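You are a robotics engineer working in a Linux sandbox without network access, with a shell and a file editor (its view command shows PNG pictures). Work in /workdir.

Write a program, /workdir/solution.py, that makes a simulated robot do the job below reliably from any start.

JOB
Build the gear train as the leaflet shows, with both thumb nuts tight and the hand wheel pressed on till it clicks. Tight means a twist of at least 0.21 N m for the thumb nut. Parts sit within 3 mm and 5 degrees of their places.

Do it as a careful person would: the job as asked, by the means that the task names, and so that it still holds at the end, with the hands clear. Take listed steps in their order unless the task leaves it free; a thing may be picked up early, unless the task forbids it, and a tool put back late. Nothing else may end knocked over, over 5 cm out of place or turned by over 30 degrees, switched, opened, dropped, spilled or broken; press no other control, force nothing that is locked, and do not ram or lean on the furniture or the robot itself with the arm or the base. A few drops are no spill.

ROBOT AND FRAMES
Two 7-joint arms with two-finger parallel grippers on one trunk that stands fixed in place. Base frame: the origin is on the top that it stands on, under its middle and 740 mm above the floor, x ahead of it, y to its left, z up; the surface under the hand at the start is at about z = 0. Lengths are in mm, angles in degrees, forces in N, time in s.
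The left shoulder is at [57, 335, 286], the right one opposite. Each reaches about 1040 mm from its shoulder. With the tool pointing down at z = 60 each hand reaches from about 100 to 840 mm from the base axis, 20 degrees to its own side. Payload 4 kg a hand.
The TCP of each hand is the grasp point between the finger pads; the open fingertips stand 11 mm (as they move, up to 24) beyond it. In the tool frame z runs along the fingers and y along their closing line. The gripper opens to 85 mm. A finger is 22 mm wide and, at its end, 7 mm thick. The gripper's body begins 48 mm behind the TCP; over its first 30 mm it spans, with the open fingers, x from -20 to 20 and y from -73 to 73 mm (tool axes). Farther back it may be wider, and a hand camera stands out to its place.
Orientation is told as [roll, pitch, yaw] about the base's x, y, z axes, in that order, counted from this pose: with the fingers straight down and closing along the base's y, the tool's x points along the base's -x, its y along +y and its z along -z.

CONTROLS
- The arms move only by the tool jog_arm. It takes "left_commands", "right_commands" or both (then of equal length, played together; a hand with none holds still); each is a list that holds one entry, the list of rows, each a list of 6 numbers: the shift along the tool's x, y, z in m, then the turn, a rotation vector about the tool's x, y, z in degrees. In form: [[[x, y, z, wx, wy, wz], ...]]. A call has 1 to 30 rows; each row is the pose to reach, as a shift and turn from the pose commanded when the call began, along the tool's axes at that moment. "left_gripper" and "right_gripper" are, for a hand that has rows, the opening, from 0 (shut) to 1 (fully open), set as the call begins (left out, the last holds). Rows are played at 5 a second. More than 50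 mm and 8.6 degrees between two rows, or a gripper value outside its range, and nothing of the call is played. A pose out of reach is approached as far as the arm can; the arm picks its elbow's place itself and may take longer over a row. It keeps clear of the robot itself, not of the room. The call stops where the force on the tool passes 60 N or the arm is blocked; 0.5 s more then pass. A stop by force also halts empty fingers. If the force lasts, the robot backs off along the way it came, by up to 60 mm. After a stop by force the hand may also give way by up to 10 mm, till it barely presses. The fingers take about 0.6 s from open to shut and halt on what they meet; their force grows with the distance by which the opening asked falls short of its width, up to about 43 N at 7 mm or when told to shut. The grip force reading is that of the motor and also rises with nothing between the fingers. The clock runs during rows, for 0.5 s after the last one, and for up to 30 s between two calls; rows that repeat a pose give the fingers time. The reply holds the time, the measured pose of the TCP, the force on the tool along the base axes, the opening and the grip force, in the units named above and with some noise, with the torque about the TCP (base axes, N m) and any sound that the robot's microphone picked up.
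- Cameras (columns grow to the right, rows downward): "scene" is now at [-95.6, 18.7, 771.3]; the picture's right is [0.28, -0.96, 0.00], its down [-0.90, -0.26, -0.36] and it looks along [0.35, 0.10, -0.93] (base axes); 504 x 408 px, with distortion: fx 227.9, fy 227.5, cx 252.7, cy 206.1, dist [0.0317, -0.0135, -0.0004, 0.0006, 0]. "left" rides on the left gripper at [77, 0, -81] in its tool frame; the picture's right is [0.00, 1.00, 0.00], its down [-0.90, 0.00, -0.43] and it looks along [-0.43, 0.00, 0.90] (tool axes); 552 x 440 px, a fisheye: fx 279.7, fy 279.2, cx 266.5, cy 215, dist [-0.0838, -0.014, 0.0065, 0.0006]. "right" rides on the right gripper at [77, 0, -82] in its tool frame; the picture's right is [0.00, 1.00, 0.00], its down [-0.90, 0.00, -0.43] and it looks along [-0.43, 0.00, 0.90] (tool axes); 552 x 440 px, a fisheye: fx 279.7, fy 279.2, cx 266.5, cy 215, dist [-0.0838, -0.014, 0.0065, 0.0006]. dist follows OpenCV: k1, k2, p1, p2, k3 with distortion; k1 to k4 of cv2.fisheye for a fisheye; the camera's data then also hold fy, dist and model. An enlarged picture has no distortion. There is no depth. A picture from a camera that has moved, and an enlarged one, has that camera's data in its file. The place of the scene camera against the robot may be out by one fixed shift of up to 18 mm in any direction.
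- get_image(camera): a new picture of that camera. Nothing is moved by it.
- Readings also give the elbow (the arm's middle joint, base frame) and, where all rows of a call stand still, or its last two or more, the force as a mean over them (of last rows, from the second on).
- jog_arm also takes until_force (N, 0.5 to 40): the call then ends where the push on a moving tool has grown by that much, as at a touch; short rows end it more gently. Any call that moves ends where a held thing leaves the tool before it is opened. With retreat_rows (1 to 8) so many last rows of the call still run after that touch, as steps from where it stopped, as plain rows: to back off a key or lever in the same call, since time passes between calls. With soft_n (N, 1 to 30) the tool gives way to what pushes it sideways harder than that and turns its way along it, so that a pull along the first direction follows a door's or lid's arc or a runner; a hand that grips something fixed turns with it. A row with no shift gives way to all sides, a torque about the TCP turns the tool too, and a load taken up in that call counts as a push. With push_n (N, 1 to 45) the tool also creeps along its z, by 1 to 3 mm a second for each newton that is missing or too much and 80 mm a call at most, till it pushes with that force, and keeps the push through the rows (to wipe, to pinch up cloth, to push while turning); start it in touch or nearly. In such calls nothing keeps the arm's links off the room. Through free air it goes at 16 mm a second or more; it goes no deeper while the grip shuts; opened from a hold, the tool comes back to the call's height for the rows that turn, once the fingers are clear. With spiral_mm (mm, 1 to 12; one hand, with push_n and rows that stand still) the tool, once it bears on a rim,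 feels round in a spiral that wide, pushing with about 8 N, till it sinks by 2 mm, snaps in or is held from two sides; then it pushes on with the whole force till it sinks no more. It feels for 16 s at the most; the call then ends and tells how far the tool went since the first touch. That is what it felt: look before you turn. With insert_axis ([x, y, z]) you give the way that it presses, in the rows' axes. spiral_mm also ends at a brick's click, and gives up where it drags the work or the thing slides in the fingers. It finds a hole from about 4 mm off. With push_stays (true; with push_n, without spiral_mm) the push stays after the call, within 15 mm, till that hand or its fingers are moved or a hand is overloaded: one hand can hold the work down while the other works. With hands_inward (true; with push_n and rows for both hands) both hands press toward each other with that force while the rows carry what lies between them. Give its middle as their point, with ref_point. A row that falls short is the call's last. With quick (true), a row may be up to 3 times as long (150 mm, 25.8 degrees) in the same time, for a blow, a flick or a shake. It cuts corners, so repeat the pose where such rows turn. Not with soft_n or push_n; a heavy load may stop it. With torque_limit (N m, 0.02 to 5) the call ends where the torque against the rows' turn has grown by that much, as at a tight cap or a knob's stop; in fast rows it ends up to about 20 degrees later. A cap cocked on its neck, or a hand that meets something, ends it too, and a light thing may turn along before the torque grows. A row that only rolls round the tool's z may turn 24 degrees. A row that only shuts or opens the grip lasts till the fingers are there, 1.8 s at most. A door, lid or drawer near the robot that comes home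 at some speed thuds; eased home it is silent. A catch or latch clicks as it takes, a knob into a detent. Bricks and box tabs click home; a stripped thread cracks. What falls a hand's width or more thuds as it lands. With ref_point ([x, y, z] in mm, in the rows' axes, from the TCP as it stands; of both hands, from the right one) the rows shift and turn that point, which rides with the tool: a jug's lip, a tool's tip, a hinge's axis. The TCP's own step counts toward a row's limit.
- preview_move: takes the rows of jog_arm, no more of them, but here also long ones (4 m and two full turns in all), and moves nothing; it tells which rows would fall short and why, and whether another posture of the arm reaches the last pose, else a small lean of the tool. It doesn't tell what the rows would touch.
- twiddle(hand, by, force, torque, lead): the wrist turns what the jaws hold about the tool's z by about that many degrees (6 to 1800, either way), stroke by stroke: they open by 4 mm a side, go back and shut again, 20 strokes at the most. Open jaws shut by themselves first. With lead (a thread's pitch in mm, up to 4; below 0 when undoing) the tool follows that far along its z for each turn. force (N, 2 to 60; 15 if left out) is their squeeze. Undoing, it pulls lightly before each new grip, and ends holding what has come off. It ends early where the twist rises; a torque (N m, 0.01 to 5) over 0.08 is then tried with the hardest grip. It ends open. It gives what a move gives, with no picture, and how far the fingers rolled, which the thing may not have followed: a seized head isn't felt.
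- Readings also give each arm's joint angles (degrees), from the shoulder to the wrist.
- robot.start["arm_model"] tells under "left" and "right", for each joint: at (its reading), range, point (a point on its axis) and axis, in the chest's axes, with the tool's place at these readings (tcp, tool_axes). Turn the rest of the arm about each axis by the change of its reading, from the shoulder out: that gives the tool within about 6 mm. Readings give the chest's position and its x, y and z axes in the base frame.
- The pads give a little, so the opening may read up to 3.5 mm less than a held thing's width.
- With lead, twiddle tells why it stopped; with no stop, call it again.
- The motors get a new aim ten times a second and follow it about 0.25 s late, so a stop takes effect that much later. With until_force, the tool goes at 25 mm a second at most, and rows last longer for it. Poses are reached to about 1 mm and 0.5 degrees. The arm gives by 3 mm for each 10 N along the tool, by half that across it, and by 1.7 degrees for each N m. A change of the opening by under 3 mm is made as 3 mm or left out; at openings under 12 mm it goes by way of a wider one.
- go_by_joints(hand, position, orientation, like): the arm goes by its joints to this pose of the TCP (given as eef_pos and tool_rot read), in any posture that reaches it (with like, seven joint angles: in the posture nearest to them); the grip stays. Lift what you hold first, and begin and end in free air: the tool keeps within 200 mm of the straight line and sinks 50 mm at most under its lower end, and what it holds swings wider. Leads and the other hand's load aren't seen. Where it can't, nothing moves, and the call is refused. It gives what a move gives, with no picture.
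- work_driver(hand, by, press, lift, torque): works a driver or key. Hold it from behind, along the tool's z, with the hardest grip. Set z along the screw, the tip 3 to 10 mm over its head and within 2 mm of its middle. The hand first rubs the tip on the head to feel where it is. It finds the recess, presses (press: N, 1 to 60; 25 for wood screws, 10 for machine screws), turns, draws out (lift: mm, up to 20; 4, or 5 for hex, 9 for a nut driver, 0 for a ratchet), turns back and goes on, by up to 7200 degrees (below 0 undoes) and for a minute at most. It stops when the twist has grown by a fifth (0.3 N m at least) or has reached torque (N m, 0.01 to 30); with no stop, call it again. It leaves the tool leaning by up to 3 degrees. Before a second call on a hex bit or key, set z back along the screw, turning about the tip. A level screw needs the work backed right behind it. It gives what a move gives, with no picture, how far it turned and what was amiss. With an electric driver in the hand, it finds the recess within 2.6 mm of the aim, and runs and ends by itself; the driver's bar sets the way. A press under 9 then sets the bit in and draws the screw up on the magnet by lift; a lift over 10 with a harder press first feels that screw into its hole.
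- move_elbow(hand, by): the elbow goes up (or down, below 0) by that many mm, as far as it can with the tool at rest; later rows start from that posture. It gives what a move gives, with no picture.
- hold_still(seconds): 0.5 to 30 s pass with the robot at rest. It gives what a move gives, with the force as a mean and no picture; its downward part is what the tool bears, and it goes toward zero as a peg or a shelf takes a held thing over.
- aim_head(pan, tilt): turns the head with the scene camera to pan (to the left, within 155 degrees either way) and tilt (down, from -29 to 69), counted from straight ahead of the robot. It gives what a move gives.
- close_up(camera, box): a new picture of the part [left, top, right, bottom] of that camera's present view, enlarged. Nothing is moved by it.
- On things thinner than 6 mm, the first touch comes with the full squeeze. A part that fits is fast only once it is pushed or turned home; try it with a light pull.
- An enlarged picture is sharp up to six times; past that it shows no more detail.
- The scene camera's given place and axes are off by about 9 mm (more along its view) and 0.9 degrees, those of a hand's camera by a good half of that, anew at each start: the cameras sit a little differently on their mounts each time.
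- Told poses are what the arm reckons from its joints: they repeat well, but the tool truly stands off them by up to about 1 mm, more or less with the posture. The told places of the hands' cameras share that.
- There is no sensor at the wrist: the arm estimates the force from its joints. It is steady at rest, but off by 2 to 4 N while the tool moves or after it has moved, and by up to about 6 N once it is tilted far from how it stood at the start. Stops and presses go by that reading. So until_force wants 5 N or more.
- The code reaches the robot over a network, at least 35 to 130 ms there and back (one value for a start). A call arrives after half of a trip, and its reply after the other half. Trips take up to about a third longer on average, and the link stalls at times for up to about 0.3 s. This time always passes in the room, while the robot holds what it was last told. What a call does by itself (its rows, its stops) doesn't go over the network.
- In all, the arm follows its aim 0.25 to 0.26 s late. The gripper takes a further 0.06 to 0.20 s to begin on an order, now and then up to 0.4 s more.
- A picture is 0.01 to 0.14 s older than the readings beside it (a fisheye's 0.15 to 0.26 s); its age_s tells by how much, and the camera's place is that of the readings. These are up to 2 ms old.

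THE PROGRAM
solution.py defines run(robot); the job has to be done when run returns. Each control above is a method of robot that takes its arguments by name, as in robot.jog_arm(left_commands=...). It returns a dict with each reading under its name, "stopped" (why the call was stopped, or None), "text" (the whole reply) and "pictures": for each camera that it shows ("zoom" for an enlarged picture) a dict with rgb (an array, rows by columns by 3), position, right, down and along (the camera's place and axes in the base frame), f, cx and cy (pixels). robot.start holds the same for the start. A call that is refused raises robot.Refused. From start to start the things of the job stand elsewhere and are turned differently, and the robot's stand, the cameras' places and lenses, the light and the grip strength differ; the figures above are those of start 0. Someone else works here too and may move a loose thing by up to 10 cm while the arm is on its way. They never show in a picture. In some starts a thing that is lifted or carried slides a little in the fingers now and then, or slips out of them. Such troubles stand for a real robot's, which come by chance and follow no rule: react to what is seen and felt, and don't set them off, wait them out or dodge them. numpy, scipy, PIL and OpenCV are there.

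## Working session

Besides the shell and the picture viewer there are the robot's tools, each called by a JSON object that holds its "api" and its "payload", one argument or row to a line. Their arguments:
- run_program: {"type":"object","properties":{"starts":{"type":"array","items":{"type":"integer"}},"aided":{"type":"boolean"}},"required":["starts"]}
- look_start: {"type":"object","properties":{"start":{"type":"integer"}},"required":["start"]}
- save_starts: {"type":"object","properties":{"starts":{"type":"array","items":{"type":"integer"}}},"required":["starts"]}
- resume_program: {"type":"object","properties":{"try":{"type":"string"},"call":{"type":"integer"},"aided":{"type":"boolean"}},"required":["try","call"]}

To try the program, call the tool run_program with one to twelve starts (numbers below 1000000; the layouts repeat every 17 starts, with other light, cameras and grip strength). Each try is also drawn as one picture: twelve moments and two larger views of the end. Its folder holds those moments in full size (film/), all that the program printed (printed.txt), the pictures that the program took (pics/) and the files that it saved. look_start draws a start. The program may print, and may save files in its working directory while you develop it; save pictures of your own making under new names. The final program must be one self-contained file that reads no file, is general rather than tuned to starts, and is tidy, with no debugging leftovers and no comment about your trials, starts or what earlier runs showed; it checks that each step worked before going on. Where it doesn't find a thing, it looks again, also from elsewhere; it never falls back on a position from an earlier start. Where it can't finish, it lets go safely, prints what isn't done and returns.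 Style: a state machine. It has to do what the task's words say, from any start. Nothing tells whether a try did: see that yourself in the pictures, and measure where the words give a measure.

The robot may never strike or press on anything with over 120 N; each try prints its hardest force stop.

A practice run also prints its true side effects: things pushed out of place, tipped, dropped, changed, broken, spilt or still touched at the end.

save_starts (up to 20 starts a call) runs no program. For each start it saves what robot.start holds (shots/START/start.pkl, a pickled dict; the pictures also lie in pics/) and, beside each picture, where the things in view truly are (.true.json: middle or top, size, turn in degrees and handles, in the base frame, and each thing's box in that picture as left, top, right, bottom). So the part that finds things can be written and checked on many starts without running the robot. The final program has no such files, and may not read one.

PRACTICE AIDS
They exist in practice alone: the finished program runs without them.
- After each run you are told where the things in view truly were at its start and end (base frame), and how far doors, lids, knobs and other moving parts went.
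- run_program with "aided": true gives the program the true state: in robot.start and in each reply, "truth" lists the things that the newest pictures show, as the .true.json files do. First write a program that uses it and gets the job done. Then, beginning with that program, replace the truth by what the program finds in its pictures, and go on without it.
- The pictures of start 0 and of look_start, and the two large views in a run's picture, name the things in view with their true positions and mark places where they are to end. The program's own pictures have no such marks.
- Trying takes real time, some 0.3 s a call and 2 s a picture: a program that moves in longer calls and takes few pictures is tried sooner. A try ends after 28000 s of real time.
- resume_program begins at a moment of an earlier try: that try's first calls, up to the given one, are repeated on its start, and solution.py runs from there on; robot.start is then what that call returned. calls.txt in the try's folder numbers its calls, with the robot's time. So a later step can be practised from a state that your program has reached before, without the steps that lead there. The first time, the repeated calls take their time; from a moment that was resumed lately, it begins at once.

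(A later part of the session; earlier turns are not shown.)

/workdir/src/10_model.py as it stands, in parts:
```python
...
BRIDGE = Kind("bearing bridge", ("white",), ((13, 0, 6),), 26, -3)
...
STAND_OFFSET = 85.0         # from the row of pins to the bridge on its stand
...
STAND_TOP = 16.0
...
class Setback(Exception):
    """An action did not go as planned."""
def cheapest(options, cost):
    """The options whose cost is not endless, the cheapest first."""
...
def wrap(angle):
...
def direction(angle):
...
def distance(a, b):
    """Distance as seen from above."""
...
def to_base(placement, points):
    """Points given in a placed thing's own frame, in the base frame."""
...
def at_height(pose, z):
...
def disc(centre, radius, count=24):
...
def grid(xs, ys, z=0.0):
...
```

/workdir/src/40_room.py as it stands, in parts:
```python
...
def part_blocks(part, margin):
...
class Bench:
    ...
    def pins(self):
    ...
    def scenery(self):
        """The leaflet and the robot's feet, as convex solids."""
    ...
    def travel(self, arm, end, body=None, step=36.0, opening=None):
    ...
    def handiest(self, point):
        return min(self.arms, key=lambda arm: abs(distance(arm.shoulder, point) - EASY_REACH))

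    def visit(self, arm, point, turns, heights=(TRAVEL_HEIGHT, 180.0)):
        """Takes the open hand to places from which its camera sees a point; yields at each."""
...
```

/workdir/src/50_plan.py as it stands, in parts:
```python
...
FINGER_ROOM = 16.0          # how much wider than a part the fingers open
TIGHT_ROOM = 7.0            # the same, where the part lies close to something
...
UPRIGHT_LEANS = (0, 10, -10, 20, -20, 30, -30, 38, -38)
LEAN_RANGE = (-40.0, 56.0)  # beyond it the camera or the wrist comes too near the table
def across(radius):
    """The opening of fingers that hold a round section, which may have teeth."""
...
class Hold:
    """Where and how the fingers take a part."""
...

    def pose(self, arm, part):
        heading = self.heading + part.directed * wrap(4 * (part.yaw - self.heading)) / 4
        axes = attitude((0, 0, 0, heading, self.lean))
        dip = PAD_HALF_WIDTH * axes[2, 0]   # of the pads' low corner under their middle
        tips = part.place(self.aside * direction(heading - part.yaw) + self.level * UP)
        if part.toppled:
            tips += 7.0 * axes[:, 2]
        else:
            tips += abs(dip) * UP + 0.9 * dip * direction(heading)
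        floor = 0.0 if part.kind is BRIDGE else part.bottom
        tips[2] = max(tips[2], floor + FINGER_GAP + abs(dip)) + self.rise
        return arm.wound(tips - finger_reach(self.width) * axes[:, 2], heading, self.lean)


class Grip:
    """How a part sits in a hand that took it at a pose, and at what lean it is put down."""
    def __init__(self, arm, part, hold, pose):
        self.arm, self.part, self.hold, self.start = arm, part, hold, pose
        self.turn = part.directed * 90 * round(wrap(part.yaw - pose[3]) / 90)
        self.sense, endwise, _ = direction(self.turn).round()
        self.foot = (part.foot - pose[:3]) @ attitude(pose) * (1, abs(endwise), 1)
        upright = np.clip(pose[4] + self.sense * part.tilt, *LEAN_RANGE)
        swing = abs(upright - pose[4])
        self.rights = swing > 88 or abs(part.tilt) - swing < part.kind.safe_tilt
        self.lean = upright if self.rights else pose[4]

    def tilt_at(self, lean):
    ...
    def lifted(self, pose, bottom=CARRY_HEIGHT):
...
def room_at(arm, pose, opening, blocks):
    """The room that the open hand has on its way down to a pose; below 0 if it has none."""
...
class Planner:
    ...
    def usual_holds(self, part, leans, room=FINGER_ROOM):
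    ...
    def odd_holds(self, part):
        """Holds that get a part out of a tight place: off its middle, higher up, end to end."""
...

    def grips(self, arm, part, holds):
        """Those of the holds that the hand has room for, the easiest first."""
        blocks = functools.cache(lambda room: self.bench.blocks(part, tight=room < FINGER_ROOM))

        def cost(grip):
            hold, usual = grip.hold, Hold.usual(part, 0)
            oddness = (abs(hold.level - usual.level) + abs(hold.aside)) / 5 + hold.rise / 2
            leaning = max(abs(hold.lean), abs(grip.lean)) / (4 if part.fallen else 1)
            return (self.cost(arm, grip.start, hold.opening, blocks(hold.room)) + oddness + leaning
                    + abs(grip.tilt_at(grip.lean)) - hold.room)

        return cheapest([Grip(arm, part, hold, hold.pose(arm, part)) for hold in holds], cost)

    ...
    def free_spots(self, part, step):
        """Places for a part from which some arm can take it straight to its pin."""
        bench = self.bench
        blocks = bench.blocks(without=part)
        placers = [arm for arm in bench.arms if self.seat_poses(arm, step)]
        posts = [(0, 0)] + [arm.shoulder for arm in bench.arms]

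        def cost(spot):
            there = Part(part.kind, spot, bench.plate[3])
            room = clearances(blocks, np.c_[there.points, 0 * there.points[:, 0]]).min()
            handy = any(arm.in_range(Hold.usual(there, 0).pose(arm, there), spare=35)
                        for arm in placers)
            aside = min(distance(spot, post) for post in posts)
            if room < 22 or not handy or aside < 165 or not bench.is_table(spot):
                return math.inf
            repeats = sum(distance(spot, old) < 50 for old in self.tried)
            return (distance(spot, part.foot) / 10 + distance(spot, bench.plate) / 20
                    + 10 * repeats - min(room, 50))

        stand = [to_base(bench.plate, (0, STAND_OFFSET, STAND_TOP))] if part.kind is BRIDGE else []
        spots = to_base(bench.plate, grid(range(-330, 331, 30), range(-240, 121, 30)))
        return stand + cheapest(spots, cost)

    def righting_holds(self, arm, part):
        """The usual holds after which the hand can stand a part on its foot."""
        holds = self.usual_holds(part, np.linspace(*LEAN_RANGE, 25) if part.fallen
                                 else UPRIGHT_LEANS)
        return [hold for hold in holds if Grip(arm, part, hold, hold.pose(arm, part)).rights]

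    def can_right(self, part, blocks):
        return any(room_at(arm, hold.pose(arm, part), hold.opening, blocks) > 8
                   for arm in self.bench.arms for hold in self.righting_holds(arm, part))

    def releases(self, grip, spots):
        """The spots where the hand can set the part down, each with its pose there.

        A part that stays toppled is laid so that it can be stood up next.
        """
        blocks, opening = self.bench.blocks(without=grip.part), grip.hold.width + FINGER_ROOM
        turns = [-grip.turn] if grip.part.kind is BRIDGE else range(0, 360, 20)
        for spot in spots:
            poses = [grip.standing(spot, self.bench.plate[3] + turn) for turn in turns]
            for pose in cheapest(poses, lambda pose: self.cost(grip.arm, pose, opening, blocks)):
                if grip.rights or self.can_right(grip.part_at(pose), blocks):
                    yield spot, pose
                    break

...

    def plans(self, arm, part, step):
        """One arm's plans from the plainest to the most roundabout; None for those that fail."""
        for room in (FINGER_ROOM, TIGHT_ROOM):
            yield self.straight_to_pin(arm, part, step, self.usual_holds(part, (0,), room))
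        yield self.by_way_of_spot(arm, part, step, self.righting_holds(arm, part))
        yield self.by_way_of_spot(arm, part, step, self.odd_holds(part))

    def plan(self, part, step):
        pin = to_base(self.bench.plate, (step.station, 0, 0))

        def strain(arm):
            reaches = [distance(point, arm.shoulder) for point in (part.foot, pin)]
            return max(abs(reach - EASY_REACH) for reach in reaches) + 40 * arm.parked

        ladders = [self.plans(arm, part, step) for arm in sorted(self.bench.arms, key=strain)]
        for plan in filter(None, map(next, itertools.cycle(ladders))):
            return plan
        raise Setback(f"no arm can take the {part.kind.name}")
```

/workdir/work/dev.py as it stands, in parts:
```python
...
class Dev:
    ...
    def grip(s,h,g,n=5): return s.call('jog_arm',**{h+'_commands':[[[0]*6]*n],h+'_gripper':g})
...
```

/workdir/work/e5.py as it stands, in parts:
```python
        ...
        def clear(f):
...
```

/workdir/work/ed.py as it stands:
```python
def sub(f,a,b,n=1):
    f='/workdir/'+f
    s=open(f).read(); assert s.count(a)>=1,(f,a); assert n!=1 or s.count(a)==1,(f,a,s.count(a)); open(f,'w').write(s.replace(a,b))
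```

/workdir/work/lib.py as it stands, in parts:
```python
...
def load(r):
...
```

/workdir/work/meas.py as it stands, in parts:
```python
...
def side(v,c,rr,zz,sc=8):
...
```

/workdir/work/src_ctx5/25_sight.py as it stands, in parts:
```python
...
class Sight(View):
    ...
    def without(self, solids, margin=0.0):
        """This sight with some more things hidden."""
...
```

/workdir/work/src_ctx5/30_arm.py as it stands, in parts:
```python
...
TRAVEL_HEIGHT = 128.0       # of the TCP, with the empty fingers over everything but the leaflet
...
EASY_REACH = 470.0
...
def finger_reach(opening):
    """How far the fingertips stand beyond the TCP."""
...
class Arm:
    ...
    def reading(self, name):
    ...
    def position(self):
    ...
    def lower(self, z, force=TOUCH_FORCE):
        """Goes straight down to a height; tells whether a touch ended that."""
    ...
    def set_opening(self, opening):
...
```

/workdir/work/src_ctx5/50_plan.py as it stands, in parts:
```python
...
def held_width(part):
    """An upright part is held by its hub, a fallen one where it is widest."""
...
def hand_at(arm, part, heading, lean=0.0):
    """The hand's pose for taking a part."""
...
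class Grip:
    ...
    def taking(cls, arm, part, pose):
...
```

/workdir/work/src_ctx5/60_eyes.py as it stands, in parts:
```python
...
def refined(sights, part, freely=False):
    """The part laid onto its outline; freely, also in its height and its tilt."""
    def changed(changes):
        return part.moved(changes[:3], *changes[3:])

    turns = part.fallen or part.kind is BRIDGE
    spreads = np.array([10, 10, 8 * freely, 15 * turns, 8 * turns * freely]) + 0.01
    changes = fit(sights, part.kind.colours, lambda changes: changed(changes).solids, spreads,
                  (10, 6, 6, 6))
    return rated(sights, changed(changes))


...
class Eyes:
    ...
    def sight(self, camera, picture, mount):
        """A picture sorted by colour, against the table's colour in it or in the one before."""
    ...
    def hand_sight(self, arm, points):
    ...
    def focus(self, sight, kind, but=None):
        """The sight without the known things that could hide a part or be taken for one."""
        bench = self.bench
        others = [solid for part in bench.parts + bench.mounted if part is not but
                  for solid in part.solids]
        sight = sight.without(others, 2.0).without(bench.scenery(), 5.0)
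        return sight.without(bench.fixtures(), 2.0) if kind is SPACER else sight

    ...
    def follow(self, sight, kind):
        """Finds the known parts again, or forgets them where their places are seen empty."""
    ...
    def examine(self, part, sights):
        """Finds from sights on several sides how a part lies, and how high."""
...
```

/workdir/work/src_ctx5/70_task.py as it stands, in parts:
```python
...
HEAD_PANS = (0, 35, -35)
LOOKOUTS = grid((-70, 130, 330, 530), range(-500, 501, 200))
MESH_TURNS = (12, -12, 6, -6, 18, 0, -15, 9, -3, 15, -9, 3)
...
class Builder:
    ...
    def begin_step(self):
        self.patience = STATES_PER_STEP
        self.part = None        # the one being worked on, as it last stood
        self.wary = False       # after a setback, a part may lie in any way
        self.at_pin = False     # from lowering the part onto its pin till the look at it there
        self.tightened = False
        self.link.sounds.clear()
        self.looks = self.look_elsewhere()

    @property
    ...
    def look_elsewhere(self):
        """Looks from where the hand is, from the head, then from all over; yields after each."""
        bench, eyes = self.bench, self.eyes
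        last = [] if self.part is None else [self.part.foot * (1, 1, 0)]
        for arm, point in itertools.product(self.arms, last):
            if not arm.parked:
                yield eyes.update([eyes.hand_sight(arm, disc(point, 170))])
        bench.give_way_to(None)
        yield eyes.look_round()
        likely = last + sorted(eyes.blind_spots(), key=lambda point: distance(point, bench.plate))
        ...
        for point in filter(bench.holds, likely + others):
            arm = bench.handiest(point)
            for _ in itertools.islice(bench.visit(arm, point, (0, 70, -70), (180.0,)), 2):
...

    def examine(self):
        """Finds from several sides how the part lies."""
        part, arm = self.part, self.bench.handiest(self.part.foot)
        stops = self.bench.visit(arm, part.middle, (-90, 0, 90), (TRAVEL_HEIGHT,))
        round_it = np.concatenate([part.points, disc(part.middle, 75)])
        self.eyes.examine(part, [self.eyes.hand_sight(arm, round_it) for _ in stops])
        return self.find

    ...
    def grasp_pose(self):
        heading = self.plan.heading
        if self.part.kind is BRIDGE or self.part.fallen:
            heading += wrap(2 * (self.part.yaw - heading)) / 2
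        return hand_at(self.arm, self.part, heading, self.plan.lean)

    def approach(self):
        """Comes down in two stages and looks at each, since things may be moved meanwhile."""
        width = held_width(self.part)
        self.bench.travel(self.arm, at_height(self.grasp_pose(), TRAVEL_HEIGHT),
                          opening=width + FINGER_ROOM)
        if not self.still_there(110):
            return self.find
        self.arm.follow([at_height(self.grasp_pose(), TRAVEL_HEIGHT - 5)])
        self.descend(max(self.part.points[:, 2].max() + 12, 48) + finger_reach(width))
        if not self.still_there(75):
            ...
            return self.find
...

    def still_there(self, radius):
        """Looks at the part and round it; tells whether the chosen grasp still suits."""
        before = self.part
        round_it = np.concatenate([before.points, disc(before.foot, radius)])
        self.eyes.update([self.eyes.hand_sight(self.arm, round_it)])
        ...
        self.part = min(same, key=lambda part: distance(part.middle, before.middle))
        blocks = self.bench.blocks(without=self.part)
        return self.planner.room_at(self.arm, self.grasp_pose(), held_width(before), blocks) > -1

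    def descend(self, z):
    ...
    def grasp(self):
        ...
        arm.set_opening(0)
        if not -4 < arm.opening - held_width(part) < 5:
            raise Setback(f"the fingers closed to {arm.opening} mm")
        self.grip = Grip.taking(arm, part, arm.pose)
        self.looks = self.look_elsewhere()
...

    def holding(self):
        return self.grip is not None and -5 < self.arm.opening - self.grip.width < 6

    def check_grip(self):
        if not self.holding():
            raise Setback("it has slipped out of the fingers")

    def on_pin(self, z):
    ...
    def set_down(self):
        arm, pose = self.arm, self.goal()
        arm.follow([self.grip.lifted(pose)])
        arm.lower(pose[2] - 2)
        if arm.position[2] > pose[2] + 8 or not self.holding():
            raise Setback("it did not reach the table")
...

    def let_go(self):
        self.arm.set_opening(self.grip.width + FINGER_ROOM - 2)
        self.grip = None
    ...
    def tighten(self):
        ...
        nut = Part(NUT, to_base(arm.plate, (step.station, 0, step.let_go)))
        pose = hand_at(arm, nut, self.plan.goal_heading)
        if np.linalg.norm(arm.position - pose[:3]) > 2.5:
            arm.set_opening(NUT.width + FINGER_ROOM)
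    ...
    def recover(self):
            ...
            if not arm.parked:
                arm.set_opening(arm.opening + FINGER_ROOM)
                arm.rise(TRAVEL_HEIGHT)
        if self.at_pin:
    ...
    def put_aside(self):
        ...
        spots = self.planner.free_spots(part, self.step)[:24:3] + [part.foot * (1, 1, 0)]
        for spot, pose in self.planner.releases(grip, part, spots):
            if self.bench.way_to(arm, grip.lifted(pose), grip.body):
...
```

View /workdir/work/m.png

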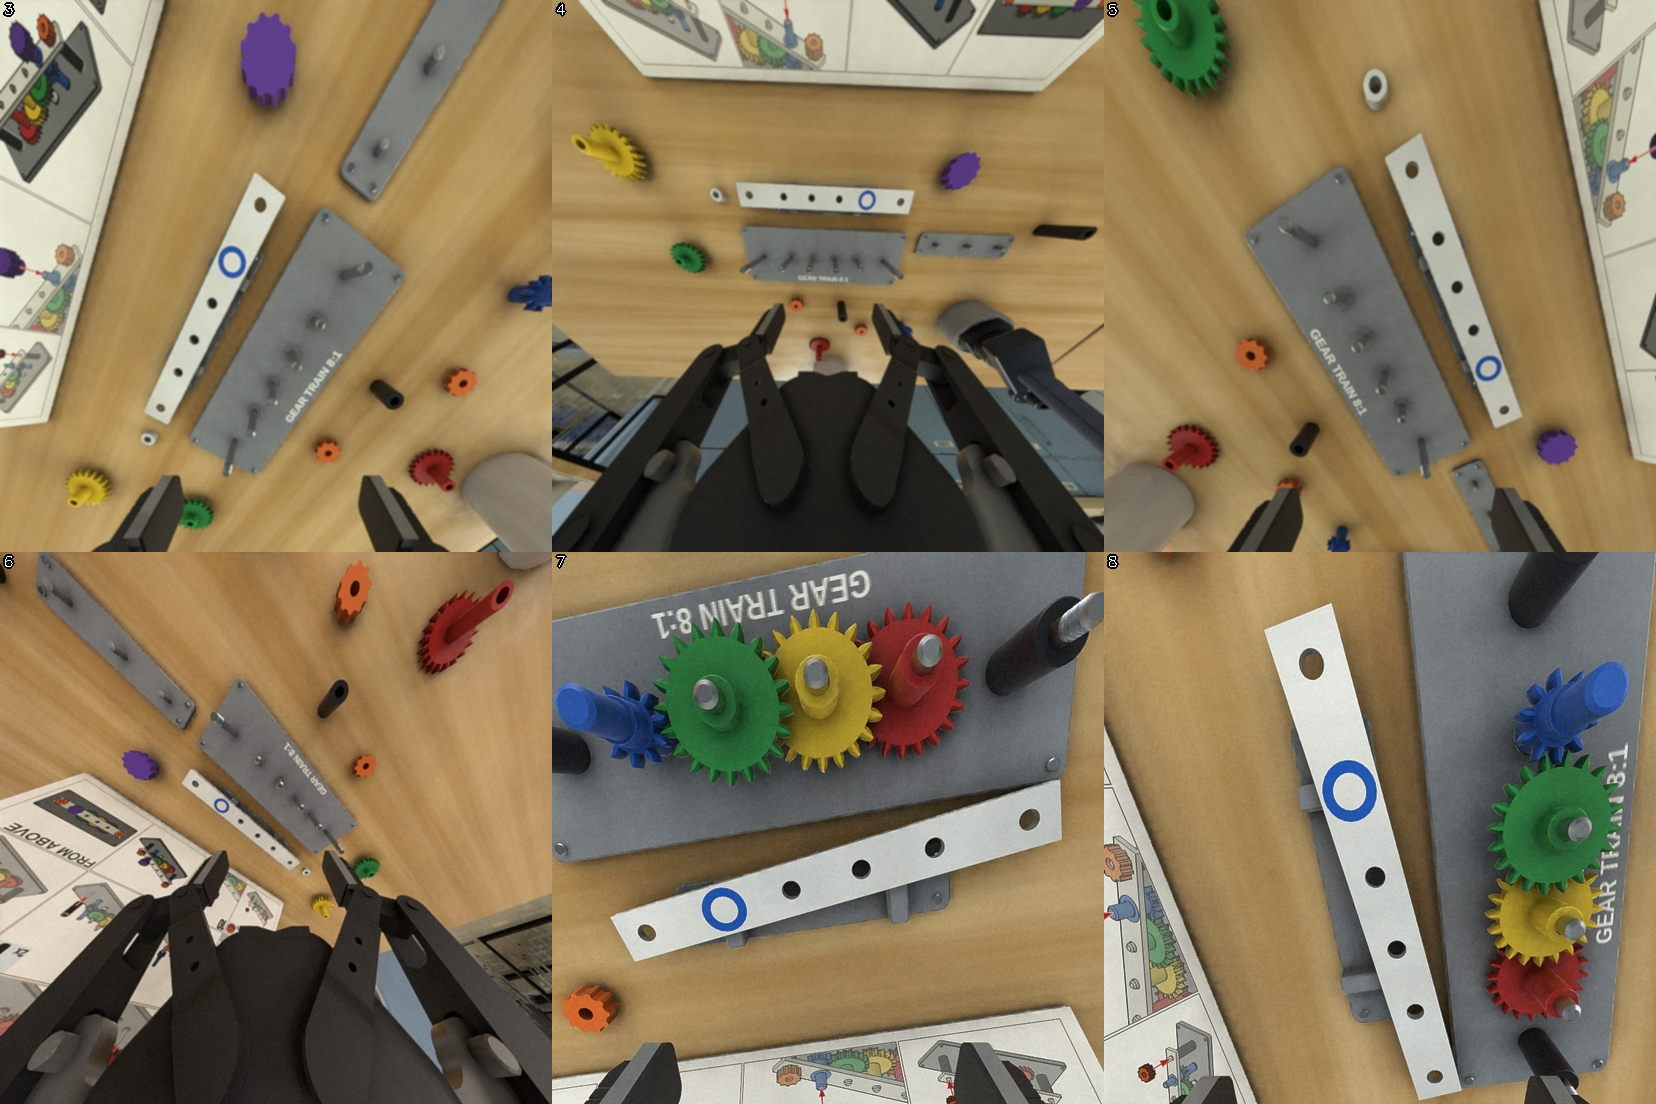

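```bash
cd /workdir/work; python3 - <<'EOF'
from ed import sub
f='src/50_plan.py'
sub(f,'''    def pose(self, arm, part):
        heading = self.heading + part.directed * wrap(4 * (part.yaw - self.heading)) / 4
''','''    def turn(self, part):
        """From the hand's heading to the part's yaw, in whole quarter turns."""
        return 90 * round(wrap(part.yaw - self.heading) / 90) if part.directed else 0

    def upright_lean(self, part):
        """The lean at which the hand has the part as nearly upright as it can."""
        return float(np.clip(self.lean + direction(self.turn(part))[0] * part.tilt, *LEAN_RANGE))

    def rights(self, part):
        """Whether that stands the part up, or at least lays it from its head on its side."""
        swing = abs(self.upright_lean(part) - self.lean)
        return swing > 88 or abs(part.tilt) - swing < part.kind.safe_tilt

    def pose(self, arm, part):
        heading = part.yaw - self.turn(part) if part.directed else self.heading
''')
sub(f,'''        self.turn = part.directed * 90 * round(wrap(part.yaw - pose[3]) / 90)
''','''        self.turn = hold.turn(part)
''')
sub(f,'''        upright = np.clip(pose[4] + self.sense * part.tilt, *LEAN_RANGE)
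        swing = abs(upright - pose[4])
        self.rights = swing > 88 or abs(part.tilt) - swing < part.kind.safe_tilt
        self.lean = upright if self.rights else pose[4]
''','''        self.lean = pose[4] + hold.rights(part) * (hold.upright_lean(part) - hold.lean)
''')
sub(f,'''    def grips(self, arm, part, holds):
        """Those of the holds that the hand has room for, the easiest first."""
        blocks = functools.cache(lambda room: self.bench.blocks(part, tight=room < FINGER_ROOM))

        def cost(grip):
            hold, usual = grip.hold, Hold.usual(part, 0)
            oddness = (abs(hold.level - usual.level) + abs(hold.aside)) / 5 + hold.rise / 2
            leaning = max(abs(hold.lean), abs(grip.lean)) / (4 if part.fallen else 1)
            return (self.cost(arm, grip.start, hold.opening, blocks(hold.room)) + oddness + leaning
                    + abs(grip.tilt_at(grip.lean)) - hold.room)
''','''    def righting_holds(self, part):
        leans = np.linspace(*LEAN_RANGE, 25) if part.fallen else UPRIGHT_LEANS
        return [hold for hold in self.usual_holds(part, leans) if hold.rights(part)]

    def obstacles(self, part, width, room):
        """What is in the way of the fingers, with the wider sections of a toppled part."""
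        own = [piece for piece, (radius, _, _) in zip(part_blocks(part, 1), part.kind.profile)
               if part.toppled and across(radius) > width]
        return np.array(self.bench.blocks(part, tight=room < FINGER_ROOM) + own)

    def grips(self, arm, part, holds):
        """Those of the holds that the hand has room for, the easiest first."""
        obstacles, usual = functools.cache(self.obstacles), Hold.usual(part, 0)

        def cost(grip):
            hold = grip.hold
            oddness = (abs(hold.level - usual.level) + abs(hold.aside)) / 5 + hold.rise / 2
            leaning = max(abs(hold.lean), abs(grip.lean)) / (4 if part.fallen else 1)
            return (self.cost(arm, grip.start, hold.opening, obstacles(part, hold.width, hold.room))
                    + oddness + leaning + abs(grip.tilt_at(grip.lean)) - hold.room)
''')
s=open('/workdir/'+f).read()
a=s.index('    def righting_holds(self, arm, part):'); b=s.index('    def can_right')
s=s[:a]+s[b:]
a=s.index('    def plans(self'); b=s.index('    def plan(self')
s=s[:a]+s[b:]
open('/workdir/'+f,'w').write(s)
sub(f,'for arm in self.bench.arms for hold in self.righting_holds(arm, part))','for hold in self.righting_holds(part) for arm in self.bench.arms)')
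sub(f,'if grip.rights or self','if grip.hold.rights(grip.part) or self')
sub(f,'''        ladders = [self.plans(arm, part, step) for arm in sorted(self.bench.arms, key=strain)]
        for plan in filter(None, map(next, itertools.cycle(ladders))):
            return plan
''','''        ways = ((self.straight_to_pin, self.usual_holds(part, (0,))),
                (self.straight_to_pin, self.usual_holds(part, (0,), TIGHT_ROOM)),
                (self.by_way_of_spot, self.righting_holds(part)),
                (self.by_way_of_spot, self.odd_holds(part)))
        for (way, holds), arm in itertools.product(ways, cheapest(self.bench.arms, strain)):
            plan = way(arm, part, step, holds)
            if plan:
                return plan
''')
sub(f,'''        stand = [to_base(bench.plate, (0, STAND_OFFSET, STAND_TOP))] if part.kind is BRIDGE else []
        spots = to_base(bench.plate, grid(range(-330, 331, 30), range(-240, 121, 30)))
        return stand + cheapest(spots, cost)
''','''        spots = to_base(bench.plate, grid(range(-330, 331, 30), range(-240, 121, 30)))
        return cheapest(spots, cost)
''')

f='src/60_eyes.py'
sub(f,'''        sight = sight.without(others, 2.0).without(bench.scenery(), 5.0)
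''','''        sight = sight.without(others + bench.pins(), 2.0).without(bench.scenery(), 5.0)
''')
sub(f,'''    turns = part.fallen or part.kind is BRIDGE
    spreads = np.array([10, 10, 8 * freely, 15 * turns, 8 * turns * freely]) + 0.01
''','''    turns = part.directed
    spreads = np.array([10, 10, 8 * freely, 15 * turns, 8 * turns * freely]) + 0.01
''')

f='src/70_task.py'
sub(f,'''        heading = self.plan.heading
        if self.part.kind is BRIDGE or self.part.fallen:
            heading += wrap(2 * (self.part.yaw - heading)) / 2
        return hand_at(self.arm, self.part, heading, self.plan.lean)
''','''        return self.plan.hold.pose(self.arm, self.part)
''')
sub(f,'''        width = held_width(self.part)
        self.bench.travel(self.arm, at_height(self.grasp_pose(), TRAVEL_HEIGHT),
                          opening=width + FINGER_ROOM)
''','''        hold = self.plan.hold
        self.planner.tried.append(self.grasp_pose())
        self.bench.travel(self.arm, at_height(self.grasp_pose(), TRAVEL_HEIGHT),
                          opening=hold.opening)
''')
sub(f,'+ finger_reach(width))','+ finger_reach(hold.width))')
sub(f,'''        before = self.part
''','''        before, hold = self.part, self.plan.hold
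''')
sub(f,'''        blocks = self.bench.blocks(without=self.part)
        return self.planner.room_at(self.arm, self.grasp_pose(), held_width(before), blocks) > -1
''','''        blocks = self.planner.obstacles(self.part, hold.width, hold.room)
        return room_at(self.arm, self.grasp_pose(), hold.opening, blocks) > -1
''')
sub(f,'''arm.opening - held_width(part) < 5:''','''arm.opening - self.plan.hold.width < 5:''')
sub(f,'Grip.taking(arm, part, arm.pose)','Grip(arm, part, self.plan.hold, arm.pose)')
sub(f,'''        return self.grip is not None and -5 < self.arm.opening - self.grip.width < 6

    def check_grip(self):
        if not self.holding():
            raise Setback("it has slipped out of the fingers")
''','''        return self.grip is not None and self.arm.opening > 4

    def check_grip(self):
        if not self.holding():
            raise Setback("it has slipped out of the fingers")
        if not -5 < self.arm.opening - self.plan.hold.width < 6:
            raise Setback("it has turned in the fingers")
''')
sub(f,'''        arm.follow([self.grip.lifted(pose)])
        arm.lower(pose[2] - 2)
        if arm.position[2] > pose[2] + 8 or not self.holding():''','''        self.planner.tried.append(pose)
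        arm.follow([self.grip.lifted(pose)])
        arm.lower(pose[2] - 2)
        if arm.position[2] > pose[2] + 18 or not self.holding():''')
sub(f,'self.grip.width + FINGER_ROOM - 2','self.plan.hold.width + FINGER_ROOM - 2')
sub(f,'''        pose = hand_at(arm, nut, self.plan.goal_heading)
''','''        pose = Hold.usual(nut, self.plan.goal_heading).pose(arm, nut)
        self.grip = None
''')
sub(f,'''        self.link.sounds.clear()
''','''        self.link.sounds.clear()
        self.planner.tried.clear()
''')
sub(f,'self.planner.releases(grip, part, spots)','self.planner.releases(grip, spots)')
sub(f,'''                arm.set_opening(arm.opening + FINGER_ROOM)
''','''                if arm.reading("grasp_force") > 5:
                    arm.set_opening(arm.opening + TIGHT_ROOM + 3)
''')
sub(f,'''        part, arm = self.part, self.bench.handiest(self.part.foot)
        stops = self.bench.visit(arm, part.middle, (-90, 0, 90), (TRAVEL_HEIGHT,))
        round_it = np.concatenate([part.points, disc(part.middle, 75)])
        self.eyes.examine(part, [self.eyes.hand_sight(arm, round_it) for _ in stops])
''','''        part, bench = self.part, self.bench
        round_it = np.concatenate([part.points, disc(part.middle, 75)])
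        self.eyes.examine(part, (
            self.eyes.hand_sight(arm, round_it) for arm in bench.handiest(part.foot)
            for _ in bench.visit(arm, part.middle, SIDES, (TRAVEL_HEIGHT,))))
''')
sub(f,'''LOOKOUTS =''','''SIDES = (-90, 0, 90, 135, 45, -45, -135)    # from which a hand looks at a part
LOOKOUTS =''')
sub(f,'arm = bench.handiest(point)','arm = bench.handiest(point)[0]')
f='src/40_room.py'
sub(f,'''        return min(self.arms, key=lambda arm: abs(distance(arm.shoulder, point) - EASY_REACH))''','''        return cheapest(self.arms, lambda arm: abs(distance(arm.shoulder, point) - EASY_REACH))''')
EOF
python3 - <<'EOF'
import pickle,glob
L=pickle.load(open(glob.glob('/workdir/runs/022_start133/log.pkl')[0],'rb'))
print([(e['state'][:4],e['read']['left_gripper_width'],e['read']['left_grasp_force']) for e in L[10:60:3]])
EOF
cd /workdir; sed -n 195,232p runs/022_start135/detail.txt | grep -v "preview\|move_elbow\|parked" | cut -c1-200;  grep -h "checked" runs/022_*/detail.txt | awk '{print}' | cut -c1-140 | uniq | grep -v "tilt -\?0 q .* tilt 0" | awk 'NR%2==0' | head -70
```

```text
[('cali', 85.0, 0.0), ('cali', 85.0, 0.1), ('take', 85.0, 0.1), ('take', 85.0, 0.1), ('appr', 85.0, 0.1), ('insp', 85.0, 0.1), ('take', 84.6, 0.0), ('take', 84.6, 0.0), ('exam', 84.6, 0.1), ('appr', 31.2, 0.0), ('appr', 31.6, 0.1), ('take', 85.0, 0.1), ('take', 85.0, 0.1), ('exam', 85.0, 0.1), ('take', 85.0, 0.1), ('take', 85.0, 0.1), ('take', 85.0, 0.1)]
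   part yellow gear [439.1 332.8   0. ] yaw -0 tilt -0 q 0.92  | err [ 1.1 -0.2  0. ] tilt 0
GRASP yellow gear cpu 12
  155 272.5 l [438.8 333.2  76.5  -0.2  -0.3] w31.6 F[ 0.3 -2.3  0.5]    | [438.0, 333.0, 20.0] rel [-0.5  0.2 56.5] tilt 0 z [0.0, 40.0]
  156 274.9 l [438.6 333.1  45.6  -0.2  -0.3] w31.6 F[ 0.5 -1.9  1.1] {'until_force': 9.0}   | [438.0, 333.0, 20.0] rel [-0.5  0.1 25.6] tilt 0 z [0.0, 40.0]
  157 276.7 l [438.6 333.1  45.7  -0.2  -0.3] w14.8 F[ 0.3 -1.9  1.4] {'left_gripper': 0.0}   | [438.0, 333.0, 20.0] rel [-0.5  0.1 25.7] tilt 0 z [0.0, 40.0]
  158 278.5 l [438.7 333.  143.9  -0.2  -0.3] w14.8 F[ 0.6 -2.1  0.6]    | [439.0, 333.0, 118.0] rel [ 0.4 -0.  25.9] tilt 0 z [98.0, 138.0]
CARRY yellow gear cpu 12
  159 281.1 l [314.2 206.1 143.2  45.   -0.4] w14.8 F[ 0.6 -0.3  0.3]    | [314.0, 207.0, 118.0] rel [ 0.7 -0.9 25.2] tilt 0 z [98.0, 138.0]
ALIGN yellow gear cpu 12
  160 282.1 l [314.7 206.9 115.5  45.    0. ] w14.8 F[-0.2 -0.6 -1.8]    | [315.0, 208.0, 90.0] rel [ 1.  -0.5 25.5] tilt 1 z [70.0, 111.0]
SEAT yellow gear cpu 12
  161 283.6 l [314.4 206.3 107.4  45.   -0.1] w14.8 F[ 0.2 -0.5 -0.6] {'until_force': 9.0}  row 4 (left hand): the force on the tool changed by as much as was asked; the commanded p  | [314.0, 207.0, 
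  162 289.3 l [313.6 206.2  57.1  45.   -0.1] w14.8 F[ 0.1 -0.8  2.3] {'push_n': 10, 'spiral_mm': 3} stopped in row 5 (left hand): it sank and bears again, or is hel ['the left tool went since the fir
  163 291.1 l [313.6 206.2  57.1  45.   -0.1] w28.7 F[ 0.  -0.7  1.9] {'left_gripper': 0.3411764705882353}   | [313.0, 207.0, 32.0] rel [ 0.2 -0.9 25.1] tilt 0 z [12.0, 52.0]
  164 292.3 l [313.5 206.6 128.2  45.    0. ] w28.4 F[ 2.5 -1.8 -0.5]    | [313.0, 207.0, 32.0] rel [-0.1 -0.8 96.2] tilt 0 z [12.0, 52.0]
INSPECT yellow gear cpu 12
   pic 42 left
FIND short spacer cpu 12
CHOOSE_GRASP short spacer cpu 12
  plan left [292.5 376.   -0. ] 15 -10.0 5 [259.1 322.1   0. ]
APPROACH short spacer cpu 12
  167 296.1 l [294.6 376.6 127.5  15.   -9.9] w31.6 F[ 2.5 -1.2  0.8] {'left_gripper': 0.36470588235294116}   | [290.0, 376.0, 5.0] rel [ 16.5  -1.  121.5] tilt 0 z [0.0, 10.0]
   pic 43 left
  170 298.4 l [293.7 376.4 123.   15.   -9.9] w31.6 F[ 2.3 -1.6  1.2]    | [290.0, 376.0, 5.0] rel [ 16.7  -0.8 116.9] tilt 0 z [0.0, 10.0]
  171 301.9 l [293.  376.   71.7  15.   -9.9] w31.6 F[-0.3 -1.6  0. ] {'until_force': 9.0}   | [290.0, 376.0, 5.0] rel [ 8.6 -0.9 66.2] tilt 0 z [0.0, 10.0]
   pic 44 left
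   part short spacer [290.7 374.9  -0. ] yaw 0 tilt -0 q 1.00  | err [ 0.7 -1.1 -0. ] tilt 0
GRASP short spacer cpu 13
  174 304.2 l [293.1 376.1  71.9  15.   -9.9] w31.6 F[-0.3 -1.5  0.1]    | [290.0, 376.0, 5.0] rel [ 8.5 -0.8 66.4] tilt 0 z [0.0, 10.0]
  175 305.2 l [293.5 375.1  72.   15.  -10.4] w31.6 F[ 0.  -0.9  0.5]    | [290.0, 376.0, 5.0] rel [ 9.  -1.8 66.5] tilt 0 z [0.0, 10.0]
  176 308.4 l [292.9 375.5  27.5  15.  -10.4] w31.6 F[ 0.7 -2.2  1.4] {'until_force': 9.0}   | [242.0, 460.0, 5.0] rel [-22.8 -94.8  27.1] tilt 0 z [0.0, 10.0]
  177 310.2 l [293.  375.5  27.5  15.  -10.4] w0.0 F[ 0.5 -2.3  1.4] {'left_gripper': 0.0}   | [242.0, 460.0, 5.0] rel [-22.9 -94.8  27.1] tilt 0 z [0.0, 10.0]
SETBACK the fingers closed to 0.0 mm
RECOVER short spacer cpu 13
  178 311.8 l [293.  375.5  27.5  15.  -10.4] w15.9 F[ 0.6 -2.3  1.4] {'left_gripper': 0.18823529411764706}   | [242.0, 460.0, 5.0] rel [-22.9 -94.8  27.1] tilt 0 z [0.0, 10.0]
  179 313.2 l [292.7 375.3 127.8  15.  -10.1] w15.9 F[-0.3 -2.7  0.1]    | [242.0, 460.0, 5.0] rel [ -5.1 -94.7 125.8] tilt 0 z [0.0, 10.0]
TAKE_STOCK short spacer cpu 13
  180 316.9 l [124.8 694.1 320.   79.9  -0. ] w85.3 F[ 1.9 -1.3  0.6] {'left_gripper': 1.0}   | [242.0, 460.0, 5.0] rel [-209.9  157.   314.7] tilt 0 z [0.0, 10.0]
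   part blue pinion [ 174.  -115.8   25.8] yaw 191 tilt 109 q 0.88 checked | err [0.2 0.4 2.7] tilt 103
   part long pillar [ 291.  -367.1    9.6] yaw 18 tilt 91 q 0.89 checked | err [2.5 2.4 1.3] tilt 90
   part long pillar [ 342.6 -304.8   19. ] yaw 56 tilt 89 q 0.98 checked | err [-0.3  0.9  1.3] tilt 90
   part long pillar [ 342.5 -304.8   19. ] yaw 56 tilt 89 q 0.97 checked | err [-0.4  1.   1.4] tilt 90
   part long pillar [ 342.6 -304.8   19. ] yaw 56 tilt 88 q 0.98 checked | err [-0.3  1.   1.6] tilt 90
   part long pillar [ 342.7 -304.8   19. ] yaw 56 tilt 89 q 0.98 checked | err [-0.2  1.   1.4] tilt 90
   part long pillar [ 342.5 -304.8   19. ] yaw 56 tilt 89 q 0.98 checked | err [-0.3  0.9  1.5] tilt 90
   part long pillar [ 367.  -269.1   19.9] yaw 236 tilt 91 q 0.98 checked | err [-0.1  1.1  1.5] tilt 90
   part long pillar [ 259.6 -315.6    9. ] yaw 75 tilt 87 q 1.00 checked | err [-0.8  0.1  2.2] tilt 90
   part long pillar [ 268.8 -279.7    9.5] yaw 255 tilt 91 q 1.00 checked | err [-0.6  0.5  1.2] tilt 90
   part yellow gear [165.  -49.9  31.1] yaw 63 tilt 129 q 0.94 checked | err [ 0.1  0.9 -0.6] tilt 131
   part short spacer [166.2 -31.8   7.7] yaw 36 tilt 91 q 1.00 checked | err [0.2 0.2 0.6] tilt 90
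   part blue pinion [ 399.  -321.6   23.7] yaw 147 tilt 106 q 0.92 checked | err [ 0.2 -0.   1.6] tilt 103
   part blue pinion [ 358.  -303.2   23.1] yaw 73 tilt 106 q 0.84 checked | err [-0.2 -1.8  1.3] tilt 103
   part long pillar [ 384.4 -285.4    9. ] yaw 7 tilt 89 q 0.85 checked | err [2.8 1.2 1.4] tilt 90
   part long pillar [ 364.9 -358.4    0. ] yaw 0 tilt -0 q 1.00 checked
   part bearing bridge [346.  -66.6  17.7] yaw 322 tilt -1 q 0.98 checked | err [ 1.  -0.5  1.7] tilt 0
   part bearing bridge [346.1 -66.5  17.7] yaw 322 tilt -1 q 0.98 checked | err [ 1.  -0.5  1.7] tilt 0
   part bearing bridge [346.1 -66.6  17.7] yaw 322 tilt -1 q 0.98 checked | err [ 1.  -0.5  1.7] tilt 0
   part short spacer [246.8  20.9   7.5] yaw 111 tilt 90 q 1.00 checked | err [ 0.  -0.4  0.5] tilt 90
   part blue pinion [297.  -49.4  24.2] yaw 349 tilt 107 q 0.97 checked | err [-0.  -0.4  2.9] tilt 103
   part blue pinion [297.2 -50.8  24.2] yaw 349 tilt 107 q 0.99 checked | err [ 0.2 -1.4  2.9] tilt 103
   part blue pinion [297.1 -50.8  24.2] yaw 349 tilt 107 q 0.99 checked | err [ 0.2 -1.4  2.9] tilt 103
   part long pillar [ 237.9 -263.5   10.9] yaw 211 tilt 93 q 0.97 checked | err [-0.6  0.5  1.9] tilt 90
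   part long pillar [ 236.5 -260.7   10.9] yaw 213 tilt 93 q 0.94 checked | err [-1.6  2.7  1.9] tilt 90
   part long pillar [ 236.3 -260.6   10.9] yaw 213 tilt 93 q 0.94 checked | err [-1.8  2.8  1.9] tilt 90
   part long pillar [ 236.4 -260.7   10.9] yaw 213 tilt 93 q 0.94 checked | err [-1.7  2.7  1.9] tilt 90
   part long pillar [ 236.4 -260.8   10.9] yaw 213 tilt 93 q 0.94 checked | err [-1.7  2.7  1.9] tilt 90
   part long pillar [ 236.4 -260.6   10.9] yaw 213 tilt 93 q 0.94 checked | err [-1.7  2.7  1.9] tilt 90
   part long pillar [ 236.4 -260.8   10.9] yaw 213 tilt 93 q 0.94 checked | err [-1.7  2.7  1.9] tilt 90
   part long pillar [ 236.4 -260.7   10.9] yaw 213 tilt 93 q 0.94 checked | err [-1.7  2.7  1.9] tilt 90
   part short spacer [519.9 146.9   7.5] yaw 121 tilt 90 q 1.00 checked | err [-0.7  0.1  0.5] tilt 90
   part long pillar [162.   -1.4   9. ] yaw 103 tilt 90 q 1.00 checked | err [-0.7  0.5  1. ] tilt 90
   part long pillar [130.4 123.1  10.7] yaw 104 tilt 92 q 1.00 checked | err [-0.8  1.   1.8] tilt 90
   part long pillar [132.5 123.3   0. ] yaw -0 tilt -0 q 1.00 checked | err [-0.5  0.3  0.5] tilt 180
   part blue pinion [123.6 179.6  24.2] yaw 174 tilt 107 q 0.97 checked | err [ 0.2 -0.   1.9] tilt 103
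   part blue pinion [ -1.1 165.2  20.2] yaw 7 tilt 103 q 0.75 checked | err [-5.2 -2.1 -0.1] tilt 103
   part blue pinion [166.1 195.    0.9] yaw 85 tilt 7 q 0.83 checked | err [-0.5 -3.   0.7] tilt 0
   part long pillar [ 213.9 -128.8    9. ] yaw 141 tilt 90 q 1.00 checked | err [ 0.1 -0.4  1.2] tilt 90
   part red gear [396.1 231.4   9.2] yaw -0 tilt 0 q 0.90 checked | err [-1.9 -2.6  3.2] tilt 14
   part long pillar [406.4 151.7  10.7] yaw 35 tilt 92 q 0.94 checked | err [-6.  -0.   1.9] tilt 90
   part long pillar [406.4 151.6  10.7] yaw 35 tilt 92 q 0.93 checked | err [-6.  -0.1  1.9] tilt 90
   part long pillar [406.4 151.8  10.7] yaw 35 tilt 92 q 0.93 checked | err [-5.9 -0.   1.9] tilt 90
   part long pillar [406.4 151.3  10.7] yaw 36 tilt 92 q 0.95 checked | err [-6.1 -0.2  1.9] tilt 90
   part short spacer [329.5  74.9   4.5] yaw 0 tilt 0 q 0.99 checked | err [-0.5 -0.1  4.5] tilt 180
   part short spacer [329.5  74.9   4.5] yaw -0 tilt -0 q 0.99 checked | err [-0.5 -0.1  4.5] tilt 180
   part long pillar [269.9 265.    9. ] yaw 51 tilt 88 q 0.88 checked | err [ 0.3 -0.2  1.9] tilt 90
   part short spacer [329.5  74.9   4.5] yaw -0 tilt -0 q 0.99 checked | err [-0.5 -0.1  4.5] tilt 180
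   part long pillar [331.9 446.9   9. ] yaw 50 tilt 87 q 1.00 checked | err [2.8 1.2 2.1] tilt 90
   part long pillar [363.7 398.5   0. ] yaw 0 tilt -0 q 1.00 checked
   part bearing bridge [257.3 292.1   1.1] yaw 226 tilt 1 q 1.00 checked | err [ 0.3 -0.9  1.1] tilt 0
   part red gear [618.5 246.4  32.1] yaw 208 tilt 121 q 0.89 checked | err [ 2.2 -1.6  5.9] tilt 120
   part blue pinion [190.4 132.2  22.4] yaw 248 tilt 105 q 0.97 checked | err [ 0.  -0.5  1. ] tilt 103
   part blue pinion [ 82.8 101.1  22.9] yaw 247 tilt 106 q 0.97 checked | err [-0.4  0.8  1.2] tilt 103
   part blue pinion [124.2 124.5  22.8] yaw 325 tilt 106 q 0.87 checked | err [-0.6  0.8  1.2] tilt 103
   part blue pinion [ 96.4 176.1  23.3] yaw 118 tilt 106 q 0.92 checked | err [0.1 0.3 1.4] tilt 103
   part blue pinion [108.8 153.7  22.9] yaw 331 tilt 106 q 0.84 checked | err [-1.1  0.9  1.2] tilt 103
   part long pillar [463.1 218.6   9. ] yaw 20 tilt 85 q 0.94 checked | err [ 1.1 -0.9  2.9] tilt 90
   part long pillar [498.  249.3   9. ] yaw 171 tilt 89 q 0.98 checked | err [ 0.7 -0.2  1.3] tilt 90
   part long pillar [447.9 294.7   8.9] yaw 8 tilt 80 q 0.96 checked | err [ 1.8 -0.4  4.6] tilt 90
```

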